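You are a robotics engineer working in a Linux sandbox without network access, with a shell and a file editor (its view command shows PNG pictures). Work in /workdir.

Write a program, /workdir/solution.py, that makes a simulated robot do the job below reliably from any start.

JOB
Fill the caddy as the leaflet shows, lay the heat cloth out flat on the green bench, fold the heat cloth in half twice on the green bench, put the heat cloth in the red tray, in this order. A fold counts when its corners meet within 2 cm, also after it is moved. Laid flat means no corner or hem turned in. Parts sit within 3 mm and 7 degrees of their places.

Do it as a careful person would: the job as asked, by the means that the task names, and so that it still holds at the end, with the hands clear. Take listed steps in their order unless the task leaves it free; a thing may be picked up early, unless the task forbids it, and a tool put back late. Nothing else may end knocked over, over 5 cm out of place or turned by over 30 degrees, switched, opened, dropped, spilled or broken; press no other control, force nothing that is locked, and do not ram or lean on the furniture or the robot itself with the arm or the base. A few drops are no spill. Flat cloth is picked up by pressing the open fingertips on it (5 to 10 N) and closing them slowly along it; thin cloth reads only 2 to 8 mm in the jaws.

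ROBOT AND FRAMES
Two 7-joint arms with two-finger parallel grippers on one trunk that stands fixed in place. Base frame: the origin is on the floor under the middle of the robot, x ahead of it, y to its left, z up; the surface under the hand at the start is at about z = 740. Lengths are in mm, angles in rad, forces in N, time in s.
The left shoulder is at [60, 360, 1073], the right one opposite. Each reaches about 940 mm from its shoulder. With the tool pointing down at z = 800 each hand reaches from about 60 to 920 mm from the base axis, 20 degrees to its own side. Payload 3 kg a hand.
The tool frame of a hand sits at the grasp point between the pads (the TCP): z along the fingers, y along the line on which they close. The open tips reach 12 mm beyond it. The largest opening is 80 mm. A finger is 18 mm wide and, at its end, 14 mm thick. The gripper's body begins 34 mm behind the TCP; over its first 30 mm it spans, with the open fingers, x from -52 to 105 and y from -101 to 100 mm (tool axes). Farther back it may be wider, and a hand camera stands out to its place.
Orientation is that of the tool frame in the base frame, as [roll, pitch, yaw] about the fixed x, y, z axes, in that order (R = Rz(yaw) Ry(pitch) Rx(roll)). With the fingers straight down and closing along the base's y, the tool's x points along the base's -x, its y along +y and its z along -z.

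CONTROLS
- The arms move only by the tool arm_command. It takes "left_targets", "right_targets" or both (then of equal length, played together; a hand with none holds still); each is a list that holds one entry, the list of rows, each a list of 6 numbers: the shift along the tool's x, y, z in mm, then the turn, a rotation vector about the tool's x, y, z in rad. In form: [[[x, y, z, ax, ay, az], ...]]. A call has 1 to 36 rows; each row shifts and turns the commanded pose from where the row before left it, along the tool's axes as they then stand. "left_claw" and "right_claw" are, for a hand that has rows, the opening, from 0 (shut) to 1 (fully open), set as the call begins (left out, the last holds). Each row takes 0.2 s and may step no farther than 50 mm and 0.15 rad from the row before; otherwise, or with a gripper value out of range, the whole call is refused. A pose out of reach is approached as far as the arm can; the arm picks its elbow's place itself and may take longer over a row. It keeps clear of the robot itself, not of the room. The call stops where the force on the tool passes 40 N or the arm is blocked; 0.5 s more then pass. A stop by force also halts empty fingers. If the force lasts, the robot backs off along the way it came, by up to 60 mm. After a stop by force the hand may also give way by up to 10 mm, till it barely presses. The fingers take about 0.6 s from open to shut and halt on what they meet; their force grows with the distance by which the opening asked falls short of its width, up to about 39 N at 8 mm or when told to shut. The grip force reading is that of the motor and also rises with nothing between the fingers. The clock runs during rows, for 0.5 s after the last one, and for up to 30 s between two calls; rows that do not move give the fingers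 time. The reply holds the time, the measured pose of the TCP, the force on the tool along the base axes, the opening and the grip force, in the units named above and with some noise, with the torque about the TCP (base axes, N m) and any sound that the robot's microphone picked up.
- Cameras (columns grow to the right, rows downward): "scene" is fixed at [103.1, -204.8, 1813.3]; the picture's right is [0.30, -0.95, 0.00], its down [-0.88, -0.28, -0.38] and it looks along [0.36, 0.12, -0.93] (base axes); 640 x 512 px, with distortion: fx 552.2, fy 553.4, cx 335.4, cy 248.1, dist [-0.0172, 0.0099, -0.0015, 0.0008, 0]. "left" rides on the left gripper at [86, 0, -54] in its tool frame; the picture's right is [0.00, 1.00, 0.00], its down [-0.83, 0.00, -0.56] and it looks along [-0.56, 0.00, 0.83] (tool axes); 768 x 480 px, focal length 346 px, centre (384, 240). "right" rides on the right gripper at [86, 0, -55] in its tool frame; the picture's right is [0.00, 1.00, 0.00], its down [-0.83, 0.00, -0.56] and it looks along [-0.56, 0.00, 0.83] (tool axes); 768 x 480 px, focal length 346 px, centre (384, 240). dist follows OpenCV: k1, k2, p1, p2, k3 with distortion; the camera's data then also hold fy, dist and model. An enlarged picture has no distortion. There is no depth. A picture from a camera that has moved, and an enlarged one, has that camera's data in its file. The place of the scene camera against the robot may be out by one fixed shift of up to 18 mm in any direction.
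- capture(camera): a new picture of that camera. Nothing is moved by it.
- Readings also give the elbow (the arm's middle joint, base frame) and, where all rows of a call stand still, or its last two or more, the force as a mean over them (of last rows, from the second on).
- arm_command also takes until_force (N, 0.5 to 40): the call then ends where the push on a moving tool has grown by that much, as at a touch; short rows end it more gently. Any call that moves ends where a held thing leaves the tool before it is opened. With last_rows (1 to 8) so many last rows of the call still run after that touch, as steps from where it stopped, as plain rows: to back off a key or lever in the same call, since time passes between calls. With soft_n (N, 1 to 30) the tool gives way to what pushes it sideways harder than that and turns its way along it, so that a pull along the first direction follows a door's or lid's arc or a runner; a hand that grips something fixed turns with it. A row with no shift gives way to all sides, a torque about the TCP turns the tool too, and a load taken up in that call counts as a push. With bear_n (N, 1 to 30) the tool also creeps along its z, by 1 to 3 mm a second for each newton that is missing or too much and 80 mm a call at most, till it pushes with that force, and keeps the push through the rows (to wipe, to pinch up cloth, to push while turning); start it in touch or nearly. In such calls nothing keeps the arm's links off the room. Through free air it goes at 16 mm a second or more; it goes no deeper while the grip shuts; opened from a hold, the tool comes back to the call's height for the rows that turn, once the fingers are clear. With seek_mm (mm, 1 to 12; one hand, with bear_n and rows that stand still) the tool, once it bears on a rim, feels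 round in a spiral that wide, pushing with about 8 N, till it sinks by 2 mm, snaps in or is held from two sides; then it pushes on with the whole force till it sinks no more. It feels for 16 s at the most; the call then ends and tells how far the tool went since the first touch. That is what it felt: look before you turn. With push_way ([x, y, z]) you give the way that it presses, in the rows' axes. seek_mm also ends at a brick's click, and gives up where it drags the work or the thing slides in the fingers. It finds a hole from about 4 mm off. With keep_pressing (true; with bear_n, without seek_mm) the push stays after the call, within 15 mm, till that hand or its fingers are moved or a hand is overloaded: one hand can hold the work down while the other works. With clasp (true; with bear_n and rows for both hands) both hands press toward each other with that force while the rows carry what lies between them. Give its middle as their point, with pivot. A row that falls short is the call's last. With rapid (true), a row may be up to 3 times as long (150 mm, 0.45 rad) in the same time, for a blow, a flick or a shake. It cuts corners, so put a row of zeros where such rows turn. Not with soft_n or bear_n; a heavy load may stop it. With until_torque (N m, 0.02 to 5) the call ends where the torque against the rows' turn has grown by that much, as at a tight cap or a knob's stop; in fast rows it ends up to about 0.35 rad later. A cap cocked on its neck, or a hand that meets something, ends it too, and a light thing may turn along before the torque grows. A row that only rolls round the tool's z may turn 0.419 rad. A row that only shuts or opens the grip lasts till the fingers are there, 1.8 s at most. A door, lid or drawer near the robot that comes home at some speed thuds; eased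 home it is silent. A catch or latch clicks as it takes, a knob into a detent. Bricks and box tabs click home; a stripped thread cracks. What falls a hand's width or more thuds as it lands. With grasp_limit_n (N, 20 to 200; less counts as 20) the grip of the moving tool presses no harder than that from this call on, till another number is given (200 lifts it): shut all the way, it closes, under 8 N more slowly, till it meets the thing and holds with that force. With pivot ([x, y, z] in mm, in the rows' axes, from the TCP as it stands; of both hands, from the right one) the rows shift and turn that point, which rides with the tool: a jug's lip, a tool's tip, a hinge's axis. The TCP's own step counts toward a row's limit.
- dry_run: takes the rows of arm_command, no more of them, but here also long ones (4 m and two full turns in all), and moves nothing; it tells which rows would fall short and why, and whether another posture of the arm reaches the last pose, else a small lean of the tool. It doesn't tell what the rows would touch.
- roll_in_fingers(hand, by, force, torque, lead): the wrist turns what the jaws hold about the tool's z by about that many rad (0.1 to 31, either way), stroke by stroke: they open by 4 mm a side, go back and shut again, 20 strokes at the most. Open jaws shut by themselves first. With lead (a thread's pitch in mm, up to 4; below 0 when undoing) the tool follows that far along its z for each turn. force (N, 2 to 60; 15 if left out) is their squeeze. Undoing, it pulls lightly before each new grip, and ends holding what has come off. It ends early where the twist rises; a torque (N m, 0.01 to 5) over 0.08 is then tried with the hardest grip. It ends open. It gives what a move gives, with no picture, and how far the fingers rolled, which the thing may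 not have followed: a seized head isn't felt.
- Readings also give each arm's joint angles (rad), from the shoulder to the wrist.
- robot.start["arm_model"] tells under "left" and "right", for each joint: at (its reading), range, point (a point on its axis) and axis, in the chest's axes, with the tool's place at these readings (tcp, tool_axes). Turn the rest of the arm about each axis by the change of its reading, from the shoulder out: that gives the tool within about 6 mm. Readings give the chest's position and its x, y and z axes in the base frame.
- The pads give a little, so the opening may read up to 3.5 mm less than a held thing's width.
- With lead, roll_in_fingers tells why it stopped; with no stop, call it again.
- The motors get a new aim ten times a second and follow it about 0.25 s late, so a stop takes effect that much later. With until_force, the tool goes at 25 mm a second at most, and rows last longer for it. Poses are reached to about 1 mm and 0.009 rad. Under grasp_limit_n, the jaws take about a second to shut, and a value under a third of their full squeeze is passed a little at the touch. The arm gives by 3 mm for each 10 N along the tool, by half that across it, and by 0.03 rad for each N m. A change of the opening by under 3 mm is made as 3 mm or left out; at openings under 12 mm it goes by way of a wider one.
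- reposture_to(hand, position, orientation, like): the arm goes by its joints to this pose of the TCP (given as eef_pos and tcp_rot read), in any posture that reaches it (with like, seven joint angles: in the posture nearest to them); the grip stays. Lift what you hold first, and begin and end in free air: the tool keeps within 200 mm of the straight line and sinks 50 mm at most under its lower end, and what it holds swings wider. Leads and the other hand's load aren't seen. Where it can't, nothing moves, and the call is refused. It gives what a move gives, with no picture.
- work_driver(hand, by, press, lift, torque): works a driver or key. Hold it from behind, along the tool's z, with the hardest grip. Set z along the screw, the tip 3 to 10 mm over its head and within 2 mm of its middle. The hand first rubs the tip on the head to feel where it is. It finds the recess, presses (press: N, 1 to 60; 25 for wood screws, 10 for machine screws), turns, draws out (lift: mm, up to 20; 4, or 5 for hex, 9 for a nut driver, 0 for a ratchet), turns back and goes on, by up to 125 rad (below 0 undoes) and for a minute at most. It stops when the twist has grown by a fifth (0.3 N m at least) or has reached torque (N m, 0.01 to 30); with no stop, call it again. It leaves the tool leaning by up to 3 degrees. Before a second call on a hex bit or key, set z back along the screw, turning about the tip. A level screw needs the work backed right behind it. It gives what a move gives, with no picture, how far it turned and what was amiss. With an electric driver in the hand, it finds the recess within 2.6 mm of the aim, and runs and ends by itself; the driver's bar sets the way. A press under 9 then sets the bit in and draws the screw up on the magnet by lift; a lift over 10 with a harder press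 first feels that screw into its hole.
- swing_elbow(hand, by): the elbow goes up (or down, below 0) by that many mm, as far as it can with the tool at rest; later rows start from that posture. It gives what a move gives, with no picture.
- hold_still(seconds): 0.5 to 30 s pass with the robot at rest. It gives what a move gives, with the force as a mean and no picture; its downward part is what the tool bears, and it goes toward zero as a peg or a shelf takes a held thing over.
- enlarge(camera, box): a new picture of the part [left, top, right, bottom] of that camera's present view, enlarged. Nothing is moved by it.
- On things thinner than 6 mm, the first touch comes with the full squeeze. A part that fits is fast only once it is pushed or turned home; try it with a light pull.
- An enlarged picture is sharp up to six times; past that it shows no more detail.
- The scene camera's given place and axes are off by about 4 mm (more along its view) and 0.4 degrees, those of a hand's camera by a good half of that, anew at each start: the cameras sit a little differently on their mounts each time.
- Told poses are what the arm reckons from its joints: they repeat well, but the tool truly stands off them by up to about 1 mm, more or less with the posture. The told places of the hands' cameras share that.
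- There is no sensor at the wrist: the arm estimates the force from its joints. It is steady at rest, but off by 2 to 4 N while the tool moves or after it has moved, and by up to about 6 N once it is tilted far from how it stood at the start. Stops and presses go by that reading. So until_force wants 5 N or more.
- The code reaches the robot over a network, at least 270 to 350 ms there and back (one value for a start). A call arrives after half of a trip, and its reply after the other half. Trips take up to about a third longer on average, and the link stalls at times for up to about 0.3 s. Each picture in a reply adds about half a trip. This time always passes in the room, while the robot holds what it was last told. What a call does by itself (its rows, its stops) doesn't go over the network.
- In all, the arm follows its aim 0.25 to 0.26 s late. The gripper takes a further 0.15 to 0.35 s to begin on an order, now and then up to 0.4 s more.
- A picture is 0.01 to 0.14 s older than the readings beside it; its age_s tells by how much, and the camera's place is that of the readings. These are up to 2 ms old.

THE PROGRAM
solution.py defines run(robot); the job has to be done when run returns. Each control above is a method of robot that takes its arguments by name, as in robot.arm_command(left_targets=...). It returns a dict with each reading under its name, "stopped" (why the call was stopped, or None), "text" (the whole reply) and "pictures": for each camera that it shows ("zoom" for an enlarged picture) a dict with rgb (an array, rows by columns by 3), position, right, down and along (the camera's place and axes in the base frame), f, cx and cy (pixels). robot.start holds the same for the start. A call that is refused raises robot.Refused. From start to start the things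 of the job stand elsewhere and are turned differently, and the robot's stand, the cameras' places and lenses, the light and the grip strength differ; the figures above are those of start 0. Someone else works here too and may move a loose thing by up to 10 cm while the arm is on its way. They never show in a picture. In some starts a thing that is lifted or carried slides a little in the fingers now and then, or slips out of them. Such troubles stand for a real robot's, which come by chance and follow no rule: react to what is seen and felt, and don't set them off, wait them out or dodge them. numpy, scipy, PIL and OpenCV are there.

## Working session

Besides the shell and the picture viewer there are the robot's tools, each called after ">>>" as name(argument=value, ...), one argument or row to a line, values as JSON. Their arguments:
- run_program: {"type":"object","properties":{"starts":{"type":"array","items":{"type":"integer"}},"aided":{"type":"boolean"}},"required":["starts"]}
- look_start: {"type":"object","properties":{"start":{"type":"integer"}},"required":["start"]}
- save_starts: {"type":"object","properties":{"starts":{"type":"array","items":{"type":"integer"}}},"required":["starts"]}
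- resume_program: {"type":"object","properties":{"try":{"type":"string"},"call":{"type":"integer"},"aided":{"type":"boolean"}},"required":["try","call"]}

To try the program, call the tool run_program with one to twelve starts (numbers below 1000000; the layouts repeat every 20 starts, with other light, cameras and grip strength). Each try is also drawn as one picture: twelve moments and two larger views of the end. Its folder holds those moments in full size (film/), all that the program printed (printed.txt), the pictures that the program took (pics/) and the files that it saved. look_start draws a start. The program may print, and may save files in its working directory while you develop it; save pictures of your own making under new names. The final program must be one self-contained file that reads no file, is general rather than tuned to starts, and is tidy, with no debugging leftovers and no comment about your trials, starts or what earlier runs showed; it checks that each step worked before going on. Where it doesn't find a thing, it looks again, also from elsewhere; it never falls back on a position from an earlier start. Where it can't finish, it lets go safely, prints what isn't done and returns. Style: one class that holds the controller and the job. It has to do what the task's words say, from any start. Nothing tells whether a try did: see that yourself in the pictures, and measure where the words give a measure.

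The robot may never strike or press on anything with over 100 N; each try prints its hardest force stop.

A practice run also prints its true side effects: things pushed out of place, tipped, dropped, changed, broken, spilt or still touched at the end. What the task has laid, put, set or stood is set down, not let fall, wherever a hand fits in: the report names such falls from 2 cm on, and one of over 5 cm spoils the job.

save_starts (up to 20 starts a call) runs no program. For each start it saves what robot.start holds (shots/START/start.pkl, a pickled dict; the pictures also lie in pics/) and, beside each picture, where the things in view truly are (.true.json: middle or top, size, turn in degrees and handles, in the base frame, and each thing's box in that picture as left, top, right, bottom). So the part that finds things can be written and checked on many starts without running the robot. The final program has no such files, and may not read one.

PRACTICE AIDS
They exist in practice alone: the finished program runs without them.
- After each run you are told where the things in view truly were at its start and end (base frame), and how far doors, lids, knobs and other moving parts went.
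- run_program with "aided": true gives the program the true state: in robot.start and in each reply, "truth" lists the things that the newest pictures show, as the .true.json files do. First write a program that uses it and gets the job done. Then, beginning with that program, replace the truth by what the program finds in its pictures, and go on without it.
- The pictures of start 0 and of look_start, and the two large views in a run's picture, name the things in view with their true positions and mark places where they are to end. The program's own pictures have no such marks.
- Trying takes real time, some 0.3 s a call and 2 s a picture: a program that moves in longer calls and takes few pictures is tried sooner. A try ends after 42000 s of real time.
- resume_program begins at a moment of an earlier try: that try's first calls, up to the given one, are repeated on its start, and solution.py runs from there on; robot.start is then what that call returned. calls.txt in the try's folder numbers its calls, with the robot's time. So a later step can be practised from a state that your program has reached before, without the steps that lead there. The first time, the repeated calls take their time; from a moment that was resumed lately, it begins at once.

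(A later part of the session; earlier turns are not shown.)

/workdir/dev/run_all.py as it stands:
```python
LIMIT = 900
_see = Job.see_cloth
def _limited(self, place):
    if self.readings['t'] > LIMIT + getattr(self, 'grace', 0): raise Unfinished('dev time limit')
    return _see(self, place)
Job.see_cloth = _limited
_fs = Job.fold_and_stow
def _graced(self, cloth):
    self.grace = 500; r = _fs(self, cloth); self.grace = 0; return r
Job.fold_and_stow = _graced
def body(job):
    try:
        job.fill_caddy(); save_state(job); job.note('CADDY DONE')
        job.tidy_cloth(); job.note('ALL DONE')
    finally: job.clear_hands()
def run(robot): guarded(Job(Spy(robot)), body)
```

```bash
cd /workdir && grep "move (" runs/104_start1*/log.txt | grep -v ELBOW | sed "s/runs.104_start//; s/.log.txt//; s/; the commanded pose is now the measured one//; s/(the readings are from after the stop)//; s/hand out of reach, approached as far as the arm can//g; s/  */ /g" | cut -c1-250; grep -n "grasp_limit" src/*.py | head -3
```

```text
153:[418] move (['left : row 1 (row 1: the arm would meet the other arm; short by 44.0 mm and 0.07 rad)'], [('left', ([ 187., -128., 1087., -65., 20., -0.]), ([525., 23., 768., -65., 32., 0.])), ('right', ([ 334., -366., 1054., 115., -0., 0.]), ([ 64
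153:[567] move (["right : row 2 (row 2: the arm would meet the robot's body; short by 9.0 mm and 0.0 rad)"], [('left', ([ 503., -78., 796., -116., 0., -2.]), ([ 503., -78., 860., -116., 0., -2.])), ('right', ([ 353., -317., 788., -21., -0., 2.]), ([ 
153:[571] move (["right : row 1 (row 1: the arm would meet the robot's body; short by 22.0 mm and 0.0 rad)"], [('right', ([ 353., -317., 788., -21., -0., 2.]), ([ 400., -480., 1080., 20., 0., 0.]))])
153:[572] move (["right : row 1 (row 1: the arm would meet the robot's body; short by 43.0 mm and 0.0 rad)"], [('right', ([ 353., -317., 788., -21., -0., 2.]), ([ 353., -317., 1090., -21., -0., 2.]))])
153:[632] move (['stopped in row 1 (right hand): the force on the tool passed its limit at 55 N '], [('right', ([ 440., -326., 754., 27., 0., 2.]), ([ 440., -326., 757., 27., 0., 2.])), ('left', ([ 567., -54., 755., -100., 0., -2.]), ([ 568., -54., 7
153:[657] move (['left : row 7 (row 7: the arm would meet the other arm; short by 11.0 mm and 0.0 rad)'], [('left', ([351., -35., 901., -65., 32., 0.]), ([497., 26., 768., -65., 32., 0.])), ('right', ([ 491., -309., 894., 115., -0., 0.]), ([ 625., -2
154:[555] move (['right : row 7 (row 7: joint 2, 4 at its end (1 is at the shoulder); short by 12.0 mm and 0.0 rad)'], [('right', ([ 299., -296., 930., 50., 0., -0.]), ([ 287., -298., 930., 50., 0., -0.]))])
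154:[852] move (['left : row 3 (row 3: the arm would meet the other arm; short by 12.0 mm and 0.017 rad)'], [('left', ([ 485., -156., 1200., 45., 0., -4.]), ([ 392., -248., 1200., 45., 0., -10.]))])
154:[916] move (['left : row 4 (row 4: joint 1 at its end (1 is at the shoulder); short by 12.0 mm and 0.035 rad)'], [('left', ([ 630., -23., 1113., -90., -2., 0.]), ([ 773., -28., 1105., -90., -10., 20.])), ('right', ([ 644., -175., 1113., 90., 0., 
154:[927] move (['left : row 1 (row 1: joint 1 at its end (1 is at the shoulder); short by 12.0 mm and 0.017 rad)'], [('left', ([ 617., -32., 1109., -90., -2., -0.]), ([ 540., -100., 1200., 45., 0., 0.]))])
154:[928] move (['left : row 1 (row 1: joint 1 at its end (1 is at the shoulder); short by 14.0 mm and 0.087 rad)'], [('left', ([ 613., -35., 1110., -87., -2., 0.]), ([ 392., -248., 1200., 45., 0., -10.]))])
154:[932] move (['left : row 1 (row 1: joint 1 at its end (1 is at the shoulder); short by 22.0 mm and 0.017 rad)'], [('left', ([ 611., -36., 1110., -87., -2., -0.]), ([ 540., -100., 1200., 45., 0., 0.]))])
154:[934] move (['left : row 1 (row 1: joint 1 at its end (1 is at the shoulder); short by 16.0 mm and 0.105 rad)'], [('left', ([ 609., -38., 1111., -85., -2., 0.]), ([ 392., -248., 1200., 45., 0., -10.]))])
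156:[691] move (['right : row 5 (row 5: joint 1 at its end (1 is at the shoulder); short by 43.0 mm and 0.0 rad)'], [('right', ([ 612., -535., 1131., -70., 46., 0.]), ([ 692., -502., 1131., -70., 46., 0.]))])
157:[786] move (['stopped in row 3 (left hand): the held thing left the tool'], [('left', ([638., -4., 820., -91., 32., 0.]), ([638., -4., 900., -91., 32., 0.])), ('right', ([ 631., -300., 818., 88., 0., 0.]), ([ 631., -300., 900., 88., 0., -0.]))])
157:[1048] move (['left : row 4 (row 4: the arm would meet the other arm; short by 15.0 mm and 0.017 rad)'], [('left', ([ 475., -226., 1200., 45., 0., -15.]), ([ 402., -298., 1200., 45., 0., -20.]))])
159:[849] move ([], [('left', ([704., 135., 769., 45., 0., -0.]), ([708., 133., 781., 45., -0., -0.]))])
162:[61] move (['stopped in row 5 (left hand): the held thing left the tool'], [('left', ([ 699., 402., 920., -130., 0., 0.]), ([ 565., 304., 980., -129., 0., -0.]))])
165:[765] move (['stopped in row 3 (left hand): the held thing left the tool'], [('left', ([524., -70., 757., -87., -0., 2.]), ([523., -71., 758., -87., -0., 2.])), ('right', ([ 529., -264., 756., 95., 0., -2.]), ([ 530., -264., 758., 95., 0., -2.]))
165:[850] move (['left : row 6 (row 6: the arm would meet the other arm; short by 22.0 mm and 0.105 rad)'], [('left', ([395., -78., 966., -17., 0., -1.]), ([ 513., -46., 1120., -80., 0., 0.])), ('right', ([ 549., -209., 988., 126., 0., 1.]), ([ 547.,
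166:[778] move (['right : row 7 (row 7: joint 1 at its end (1 is at the shoulder); short by 29.0 mm and 0.0 rad)'], [('right', ([ 631., -517., 1130., -70., 46., 0.]), ([ 658., -507., 1131., -70., 46., 0.]))])
167:[979] move (['right : row 7 (row 7: joint 1 at its end (1 is at the shoulder); short by 38.0 mm and 0.0 rad)'], [('right', ([ 570., -568., 1131., -70., 46., -0.]), ([ 605., -556., 1131., -70., 46., 0.]))])
171:[630] move (['left : row 13 (row 13: joint 1 at its end (1 is at the shoulder); short by 2.0 mm and 0.105 rad)'], [('left', ([ 665., 116., 1077., -89., 29., -0.]), ([ 674., 108., 1130., 70., 46., 0.]))])
171:[822] move (['stopped in row 4 (right hand): the held thing left the tool'], [('left', ([371., 150., 824., -83., 0., 2.]), ([371., 150., 860., -83., 0., 2.])), ('right', ([ 382., -153., 822., 90., -0., -2.]), ([ 382., -153., 860., 90., 0., -2.]))
```

```bash
cd /workdir && wc -l src/*.py dev/hooks.py dev/run_all.py && cat src/70_fold.py
```

```text
   501 src/10_vision.py
   164 src/20_hand.py
   192 src/30_cloth_vision.py
   285 src/35_cloth_plans.py
   169 src/40_control.py
   307 src/50_caddy.py
   270 src/60_cloth.py
   191 src/70_fold.py
    99 dev/hooks.py
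    16 dev/run_all.py
  2194 total

    # ------------------------------------------------------------ folding the cloth

    def lay_folded(self, paths):
        """Lift the cloth, let it come to rest, and lay it down. False if it was lost or the way was barred."""
        for first, last, step, rest in ((None, -6, 15, 0), (-6, -4, 25, 4), (-4, -2, 35, 0), (-2, None, 18, 0)):
            arrived = self.move({hand: path[first:last] for hand, path in paths.items()}, step=step, rest=rest)
            if last and not (arrived and all(map(self.has_cloth, paths))):
                self.put_cloth_down()
                return False
        return True

    def halve(self, cloth):
        """Make the first fold: lift the cloth by its middle line and lay the hanging halves down together.

        Gives the pose at which it was laid, which points at the crease, and the direction along the
        crease in which the upper layer has its sharper corner. None if it failed.
        """
        hands, corners = list(SHOULDERS), fit_quadrangle(cloth.outline)
        plan = self.approach(halving_plans(find_middles(cloth)[0], self.free_room, self.obstacles()))
        self.show(cloth, plan, 'HALVE')
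        if plan is None:
            self.relay(cloth, find_holds(cloth))
            return None
        place, paths = plan.place, plan.paths
        diagonal = turned(max(corners[:2] - corners[2:], key=norm), plan.turn - place[2])
        self.note('halve to', place, diagonal)
        if len(self.pinch(plan.poses, dict.fromkeys(hands, 4))) < 2:
            self.undo_pinch(plan.poses, 45)
            self.rise(hands)
            return None
        if not self.lay_folded({hand: path[:7] for hand, path in paths.items()}):
            return None
        self.grip(hands, 30, rows=2)
        self.move({hand: path[7] for hand, path in paths.items()}, step=5)
        self.grip(hands, 0, rows=2)
        self.move({hand: path[8:] for hand, path in paths.items()}, step=3, rest=2)
        self.note('ironed', [(self.pose(h)[2].round(1), self.force(h)) for h in hands], self.truth())
        self.rise(hands)
        return place, place[2] - 90 * np.sign(diagonal.prod())

    def quarter(self, cloth, crease, lead):
        """Make the second fold, with one hand at the first crease, where a pinch takes both layers.

        It ends beside the tray's own place and points at it. Gives the plan, or None if it failed.
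        """
        def room_at(cells):
            return np.minimum(self.free_room(cells), gap(box(self.tray_home, (-115, -115), (115, 115)), cells))

        middle, inward = side_toward(cloth, crease)
        lead = bearing(across(inward) * np.sign(across(inward) @ heading(lead)))
        area = np.vstack([turned(ring(CLOTH / 4, 24, square=True)[0], 45), (0, 0), (-160, 0), (-190, 0)])
        places = resting_places(room_at, area, self.tray_home[2] - np.array([75, 60, 90, 45, 105, 30, 120]),
                                placed((80, 285), self.tray_home))
        plan = self.approach(quartering_plans(middle, inward, lead, places, self.obstacles()))
        self.show(cloth, plan, 'QUARTER')
        if plan is None:
            return None
        hand, = plan.poses
        self.note('quarter to', plan.place, 'lead', lead, hand, plan.poses[hand], plan.paths[hand][-1])
        for nearer, force in ((0, 7), (4, 9), (7, 7)):
            poses = {hand: plan.poses[hand] - np.r_[inward * nearer, 0, 0, 0, 0]}
            if self.pinch(poses, {hand: 10}, force) and 2.8 < self.width(hand) < 6.5:
                break
            self.undo_pinch(poses, 42)
        else:
            self.rise([hand])
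            return None
        path, back = plan.paths[hand], -heading(plan.place[2])
        again = [path[7] + np.r_[back * distance, rise, 0, 0, 0] for distance, rise in ((0, 10), (60, 130), (160, 255))]
        for lift in (path[:2], again, again, again):
            if not self.lay_folded({hand: np.vstack([lift, path[2:8]])}):
                return None
            self.move({hand: path[8:]}, step=4, rest=3)
            self.stack(plan)
        self.release([hand], 18)
        self.note('quartered', self.truth())
        return plan

    def is_folded(self, cloth, length, slack, crease):
        """Whether the cloth is a neat rectangle of half its width and a length, with some slack for loose creases."""
        corners, tips, _ = find_corners(cloth)
        sides = np.sort(norm(np.roll(corners, -1, 0) - corners))
        self.note('FOLDED', length, sides, norm(tips - corners), [height_near(cloth, t - w * 8, 8, 50) for t, w in zip(tips, _)], self.truth())
        self.show(cloth, None, f'{sides.round()}')
        excess = sides - np.repeat((CLOTH / 2, length), 2)
        loose = (corners - cloth.centre) @ heading(crease) < -55
        return excess.min() > -12 and excess.max() < slack and (norm(tips - corners) < np.where(loose, 16, 40)).all()

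    def stow(self, cloth, angle, twist):
        """Take the folded cloth by the fin at its closed corner, and draw it over the rim into the tray."""
        corners = fit_quadrangle(cloth.outline)
        corner, outward = corners[(corners @ heading(angle)).argmax()], -side_toward(cloth, angle + twist)[1]
        angle = bearing(outward) - twist
        foot = corner - heading(angle - twist) * 19 - outward * 14
        self.note('fin', foot, 'corner', corner, 'angle', angle)
        plans = []
        for turn in range(-450, 451, 180):
            grip = tool_pose(foot, BENCH + 17.5, bearing(outward) + turn)
            path = stowing_path(grip, angle, self.tray)
            plans.append(Record(poses={'right': grip + np.r_[outward * 12, -1.5, 0, 0, 0]}, paths={'right': path}, grip=grip,
                                pinches={'right': Record(place=foot, along=bearing(outward) + 90, opening=36)},
                                cost=strain('right', path).max() + 0.3 * np.abs(path[:, 3] - 45).max()))
        plan = self.approach(sorted(plans, key=lambda plan: plan.cost)[:2])
        self.show(cloth, plan, 'STOW')
        if plan is None:
            return None
        pose, path = plan.poses['right'], plan.paths['right']
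        if self.move({'right': pose + (0, 0, 25, 0, 0, 0)}, step=20) and self.move({'right': pose}, step=5, rest=2):
            for opening, back in ((24, 5), (13, 10)):
                self.move({'right': pose - np.r_[outward * back, 0, 0, 0, 0]}, step=3, opening=opening, rest=1)
            self.move({'right': plan.grip}, step=3, rest=1)
            self.grip(['right'], 0, rows=2)
            self.note('fin held', self.width('right'), self.truth())
        drawn = (self.has_cloth('right') and self.width('right') > 2.8 and self.move({'right': path[:-1]}, step=16)
                 and self.has_cloth('right') and self.move({'right': path[-1]}, step=6, rest=1))
        self.note('drawn', drawn, self.width('right'), self.truth(), path[-1])
        self.release(['right'], 18)
        return angle + path[-1, 3] - plan.grip[3] if drawn else None

    def slide_tray(self, goal):
        """Push the tray sideways to a place, by its left wall, with the open fingers."""
        shift = turned(goal[:2] - self.tray[:2], -self.tray[2])[1]
        if abs(shift) < 15:
            return
        way = np.sign(shift)
        start, end, clear = (tool_pose(placed((0, 113 - 11 * way + y), self.tray), BENCH + 26, self.tray[2] + 90)
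                             for y in (-20 * way, shift, shift - 8 * way))
        self.park('left')
        self.reach('right', raised(start, 830), 950, 70)
        if self.move({'right': start}, step=5, until_force=10):
            self.move({'right': [end, clear]}, step=8)
        self.rise(['right'])
        self.see_tray()
        self.note('tray', self.tray, goal)

    def make_room(self):
        """Choose where to spread the cloth; if the bench is crowded, slide the tray aside for a while."""
        if work_square(self.free_room, self.obstacles())[1] < 32:
            self.slide_tray(placed((0, -90), self.tray_home))
        self.square, room = work_square(self.free_room, self.obstacles())
        self.note('square', self.square, room, self.tray)

    def fold_and_stow(self, cloth):
        """Fold the flat cloth twice and put it in the tray. False as soon as a step has gone wrong."""
        halved = self.halve(cloth)
        if halved is None:
            return False
        place, lead = halved
        cloth = self.see_cloth(place[:2])
        plan = self.is_folded(cloth, CLOTH, 18, place[2]) and self.quarter(cloth, place[2], lead)
        if not plan:
            cloth = self.see_cloth(place[:2])
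            self.unfold(cloth, place[2] + 180)
            return False
        place, angle = plan.place[:2], plan.place[2]
        self.slide_tray(self.tray_home)
        cloth = self.see_cloth(place)
        if not self.is_folded(cloth, CLOTH / 2, 25, angle):
            self.unfold(cloth, angle + 180)
            return False
        angle = self.stow(cloth, angle, plan.twist)
        if angle is None:
            return False
        self.see_tray()
        cloth = self.see_cloth(self.tray[:2])
        return self.is_folded(cloth, CLOTH / 2, 25, angle) and np.abs(turned(cloth.outline - self.tray[:2], -self.tray[2])).max() < 118

    def tidy_cloth(self):
        """Spread the cloth, fold it twice and put it in the tray. After a mishap, spread it anew."""
        self.see_tray()
        for hand in SHOULDERS:
            self.align_camera(hand)
        self.see_tray()
        self.tray_home = self.tray
        for attempt in range(5):
            self.note('ATTEMPT', attempt)
            self.make_room()
            cloth = self.spread_cloth(24)
            save_state(self)
            if self.fold_and_stow(cloth):
                return
        raise Unfinished('the cloth is not folded and in the tray')

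    def clear_hands(self):
        """Set down whatever is still held, bring the tray back to its place, and take the hands away."""
        if self.square is not None:
            self.put_cloth_down()
            self.slide_tray(self.tray_home)
        for hand in SHOULDERS:
            self.park(hand)
```

```bash
cd /workdir && cat src/60_cloth.py
```

```text
    # ------------------------------------------------------------ handling the cloth

    def free_room(self, cells):
        """How far places are from the things on the bench and from its edge."""
        return np.minimum(self.room_at(cells), -gap(self.bench, cells))

    def spot_cloth(self):
        """The rough place of the cloth, from wide views."""
        cells = grid((150, -700), (1000, 700), 5)
        views = [self.look_from(place, 1230) for place in ((520, 150), (520, -80))]
        for view, thing in product(views, self.things()):
            hide(view, thing)
        mask = largest(heap(views, cells) & (gap(self.bench, cells) < -10))
        return cells[mask].mean(0) if mask.any() else self.tray[:2]

    def see_tray(self):
        """Measure the tray's place again, with the right camera."""
        views = [self.look_from(self.tray[:2] + shift, 1230, hand='right') for shift in ((30, 250), (30, 0))]
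        self.cameras['right'].cast = views[0].cast = views[1].cast = colour_cast(views)
        self.tray = find_tray(views, find_bench(views))

    def align_camera(self, hand):
        """Correct the place of a hand's camera, by looking down at the bench both ways round."""
        place = (SHOULDERS[hand][:2] + (420, 0)) * (1, 0.45)
        yaw = bearing(place - SHOULDERS[hand][:2])
        views = [self.look_from(place, 1230, 34, yaw + turn, hand=hand) for turn in (90, -90)]
        shift = mounting_shift(views, grid(place - 300, place + 300, 1.5))
        self.note('aligned', hand, shift)
        self.cameras[hand].error[:2] += shift

    def see_cloth(self, place):
        """The cloth from three places above it. Follows it if it is not where it was expected."""
        for _ in range(4):
            hand, yaw = ('left', 70) if norm(place - self.tray[:2]) > 170 else ('right', -70)
            views = [self.look_from(place + turned(offset, yaw), 1230, pitch, yaw, at(place, BENCH), 255, hand)
                     for *offset, pitch in ((150, -115, 46), (150, 115, 46), (20, 0, 34))]
            for view, thing in product(views, self.things()):
                hide(view, thing)
            cells = grid(place - 260, place + 260, 1.25)
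            cloth = find_cloth(views, cells, gap(self.bench, cells) < -3)
            self.note('cloth', cloth and (cloth.centre, cloth.share))
            if cloth is None:
                place = self.spot_cloth()
                continue
            cloth.views = views
            middle = (cloth.outline.min(0) + cloth.outline.max(0)) / 2
            if norm(middle - place) < 20 or norm(cloth.outline - place).max() < 250:
                break
            place = middle
        if cloth is None:
            raise Unfinished('the cloth was not found')
        return cloth

    def has_cloth(self, hand):
        return 0.9 < self.width(hand) < 13

    def approach(self, plans):
        """Bring the open hands over the pinches of the first plan that the arms can follow, and give it."""
        for hand in SHOULDERS:
            self.park(hand)
        for plan in plans:
            paths = {hand: self.way(hand, self.pose(hand), raised(pose, 880), 960) for hand, pose in plan.poses.items()}
            onward = getattr(plan, 'paths', plan.poses)
            if hands_apart(self.steps(paths, 40)) and self.can_follow(
                    {hand: np.vstack([paths[hand], pose, onward[hand]]) for hand, pose in plan.poses.items()}):
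                if self.move(paths, opening={hand: pinch.opening for hand, pinch in plan.pinches.items()}, rest=1):
                    return plan
                for hand in SHOULDERS:
                    self.park(hand)
        return None

    def touch(self, poses, heights):
        """Lower hands over the cloth's heights to their poses on the bench, the last bit slowly."""
        def above(rises):
            return {hand: [pose + (0, 0, rise, 0, 0, 0) for rise in rises(hand)] for hand, pose in poses.items()}

        if not self.move(above(lambda hand: [8 + heights[hand]]), step=15):
            return False
        self.move(above(lambda hand: [4, 2.8, 1.8, 0.8, 0, -0.6, -1.2]), step=4, until_force=25)
        return True

    def pinch(self, poses, heights, force=7):
        """Raise a ridge of cloth between the pressed fingertips, ease off and shut them on it.

        Gives the hands that then hold it.
        """
        if not self.touch(poses, heights):
            return []
        self.grip(poses, None, rows=3, bear_n=force)
        pressed = {hand: self.pose(hand) for hand in poses}
        self.grip(poses, np.clip(0.42 * min(map(self.width, poses)), 14, 20), rows=2, bear_n=force)
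        rise = 2.0 if self.readings['stopped'] else 2 + 0.3 * force  # a stop takes the give out of the arms
        self.move({hand: pose + (0, 0, rise, 0, 0, 0) for hand, pose in pressed.items()}, step=4, rest=2)
        for _ in range(2):
            self.grip(poses, 0, rows=2)
            self.note('pinch', [(h, self.pose(h)[2].round(1), self.width(h), self.readings[h + '_finger_force']) for h in pressed])
            if min(self.readings[hand + '_finger_force'] for hand in poses) > 10:
                break
        return [hand for hand in poses if self.has_cloth(hand)]

    def undo_pinch(self, poses, opening):
        """Open the fingers and lift them a little. A ridge that they held is drawn flat again."""
        holding = {hand: pose for hand, pose in poses.items() if self.has_cloth(hand)}
        if holding:
            self.grip(holding, 14, rows=2)
            self.touch(holding, dict.fromkeys(holding, 0))
            self.grip(holding, None, rows=3, bear_n=7)
            self.grip(holding, opening, rows=2, bear_n=7)
        self.move({hand: self.pose(hand) + (0, 0, 20, 0, 0, 0) for hand in poses}, step=6)
        self.grip(poses, opening, rows=3)

    def release(self, hands, opening=36):
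        """Let go of the cloth and rise from it slowly."""
        self.grip(hands, opening, rows=2)
        self.rise(hands)

    def rise(self, hands):
        self.move({hand: [self.pose(hand) + (0, 0, 15, 0, 0, 0)] for hand in hands}, step=5)
        self.move({hand: [raised(self.pose(hand), 900)] for hand in hands}, step=22)

    def line(self):
        """The middle between the hands, the direction square to the line that joins them, and their distance."""
        left, right = self.pose('left'), self.pose('right')
        return (left + right)[:2] / 2, wrap(bearing(left - right) - 90), norm((left - right)[:2])

    def swing(self, stations, **options):
        """Lead both hands, facing each other, through stations (x, y, height, direction, distance)."""
        middle, angle, span = self.line()
        stations = np.vstack([np.r_[middle, self.pose('left')[2], angle, span], stations])
        paths = {hand: [] for hand in SHOULDERS}
        for index, (start, end) in enumerate(zip(stations, stations[1:])):
            count = int(max(norm(end[:3] - start[:3]) / 90, abs(end[3] - start[3]) / 15)) + 1
            for share in np.arange(1, count + 1) / count:
                for hand, pose in facing(start + (end - start) * share).items():
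                    if index == 0:
                        pose[3:] += (1 - share) * (self.pose(hand) - facing(start)[hand])[3:]
                    paths[hand].append(pose)
        return self.move(paths, **options)

    def lay_with_both(self, way, flip):
        """Lift the cloth by two points, stretch it, and lay it on the work square along a way (1 or -1)."""
        middle, angle, span = self.line()
        span = min(span, max(span - 20, 150))
        if not self.move({hand: raised(self.pose(hand), max(860, self.pose(hand)[2])) for hand in SHOULDERS}, step=22):
            return
        x, y, turn = self.square
        self.swing([(*(middle + (x, y)) / 2, 1050, angle, span), (x, y, HANG, turn, span)], rest=1)
        self.note('hanging', self.line(), [(self.width(h), self.force(h)) for h in SHOULDERS])
        if not all(map(self.has_cloth, SHOULDERS)):
            return
        loose = self.swing([(x, y, HANG, turn, CLOTH - 2 * INSET + 8)], step=2.5, until_force=6)
        span = self.line()[2] - (0 if loose else 12)
        self.note('taut', span, [(self.width(h), self.force(h)) for h in SHOULDERS])
        if not all(map(self.has_cloth, SHOULDERS)):
            return
        ahead = heading(turn) * way
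        hem = across(ahead) * np.linspace(-CLOTH / 2, CLOTH / 2, 11)[:, None]
        for reach in range(125 if flip else 147, 0, -12):
            end = self.square[:2] + ahead * reach
            run = next((run for run in range(380, 330, -10) if self.room_at(end - ahead * run + hem).min() > 5), 330)
            paths = {hand: laying_path(hand, pose[:2], pose[3], -ahead * run, 1075, self.obstacles())
                     for hand, pose in facing((*end, HANG, turn, span)).items()}
            if all(path is not None for path in paths.values()):
                self.note('lay', way, reach, run)
                if self.swing([(*(end - ahead * run), HANG - 15, turn, span)], step=30):
                    self.lay(paths)
                return

    def lay(self, paths):
        """Let the hanging cloth come to rest at the start of the paths, lay it down along them, and let go."""
        if (self.move({hand: path[0] for hand, path in paths.items()}, step=30, rest=3)
                and self.move({hand: path[1:-1] for hand, path in paths.items()})):
            self.move({hand: path[-1] for hand, path in paths.items()}, step=10)
            self.note('laid', [self.width(h) for h in paths])
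            self.release(list(paths))

    def lay_with_one(self, hand):
        """Lift the cloth by one point and lay it along a diagonal of the work square."""
        self.park(OTHER[hand])
        side, now = 1 if hand == 'left' else -1, self.pose(hand)
        paths = (laying_path(hand, self.square[:2] + heading(angle) * reach, angle, -400 * heading(angle), 1200, self.obstacles())
                 for reach in range(190, 0, -15) for angle in self.square[2] + side * np.array([45, -45]))
        path = next((path for path in paths if path is not None), None)
        if path is None:
            raise Unfinished('there is no room to lay the cloth out')
        self.move({hand: raised(now, max(860, now[2]))}, step=22)
        self.move({hand: [air_pose(hand, (now[:2] + self.square[:2]) / 2, 1100, now[3]),
                          air_pose(hand, self.square[:2], 1200, path[0, 3])]})
        self.lay({hand: path})

    def put_cloth_down(self):
        """If the cloth is still held, lay it out with one hand."""
        holding = list(filter(self.has_cloth, SHOULDERS))
        if holding:
            self.grip(holding[1:] or [OTHER[holding[0]]], 50, rows=2)
            self.lay_with_one(holding[0])

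    def rub(self, cloth, spots, way, pinned):
        """Lead shut fingertips along a track over the cloth."""
        plan = self.approach(rubbing_plans(cloth, spots, way, pinned, self.obstacles()))
        if plan is None:
            return
        self.show(cloth, plan, 'rub')
        if self.touch(plan.poses, dict.fromkeys(plan.poses, 4)):
            self.move({plan.hand: plan.track}, step=6)
        self.rise(plan.poses)
        self.note('rubbed', self.truth())
        return plan

    def relay(self, cloth, holds, flip=False):
        """Take the cloth by one or two of its holds and lay it out, turned over if asked.

        Gives the pinches by which it was held, or None if it was left as it lay, since one missed.
        """
        for hold in holds:
            hold.worth *= 0.6 ** sum(norm(hold.place - spot) < 45 for spot in self.avoided)
        plan = self.approach(spreading_plans(cloth, holds, self.obstacles()))
        if plan is None:
            raise Unfinished('the cloth is out of reach')
        self.show(cloth, plan, ('FLIP ' if flip else '') + ' '.join(f'{p.kind[:2]}{p.worth:.1f}' for h, p in sorted(plan.pinches.items())))
        self.note('kinds', {hand: pinch.kind for hand, pinch in plan.pinches.items()})
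        hands = self.pinch(plan.poses, {hand: 0.6 * height_near(cloth, pose[:2], 25) for hand, pose in plan.poses.items()})
        if len(hands) < len(plan.poses) and not (hands and len(self.avoided) > 3):
            self.avoided += [pinch.place for hand, pinch in plan.pinches.items() if hand not in hands]
            self.undo_pinch(plan.poses, 36)
            self.rise(plan.poses)
            return None
        if len(hands) == 2:
            middle, angle, _ = self.line()
            self.lay_with_both(1 if ((middle - cloth.centre) @ heading(angle) > 0) != flip else -1, flip)
        self.put_cloth_down()
        self.avoided = [self.pose(hand)[:2] for hand in hands if plan.pinches[hand].kind == 'hem']
        return plan.pinches

    def unfold(self, cloth, outward):
        """Open a fold that went wrong, by the top layer's corners that lie in a direction."""
        self.make_room()
        self.relay(cloth, [hold for hold in find_holds(cloth) if (hold.place - cloth.centre) @ heading(outward) > 55])

    def spread_cloth(self, rounds=30):
        """Lay the cloth out and rub it smooth till it lies flat.

        It is held by ever better holds, and at last by two corners. What rubbing does not open then
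        is turned in underneath; for that the cloth is laid the other side up.
        """
        def tries(flaw):
            return sum(norm(flaw.place - old.place) < 30 and flaw.way @ old.way > 0.5
                       and max(flaw.lack, flaw.height) > 0.7 * max(old.lack, old.height) for old in rubbed)

        place, rubbed, hung = self.spot_cloth(), [], 0
        for _ in range(rounds):
            cloth = self.see_cloth(place)
            place, flaws = cloth.centre, find_flaws(cloth)
            self.note('flaws', [(f.place.round(), round(f.lack), round(f.height), round(f.thickness), 'T' * bool(f.tent), tries(f)) for f in flaws])
            nearly = cloth.share > 0.8 and all(flaw.lack < 75 for flaw in flaws)
            flaw = min(flaws, key=tries, default=None)
            if nearly and flaw and tries(flaw) < 2 and len(rubbed) < 6 and (hung or all(each.lack < 20 for each in flaws)):
                self.rub(cloth, smoothing(flaw, tries(flaw)), flaw.way, pinned=True)
                rubbed.append(flaw)
            elif nearly and all(flaw.lack < 13 and flaw.height < 20 for flaw in flaws):
                self.show(cloth, None, 'FLAT')
                return cloth
            else:
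                flip = nearly and hung > 0 and (hung > 1 or max(flaws, key=lambda flaw: flaw.lack).height < 12)
                pinches = self.relay(cloth, find_holds(cloth), flip)
                if pinches:
                    wide = len(pinches) == 2 and norm(pinches['left'].place - pinches['right'].place) > 265
                    place, rubbed, hung = self.square[:2], [], 1 if flip else hung + (wide or nearly)
        raise Unfinished('the cloth could not be laid flat')
```

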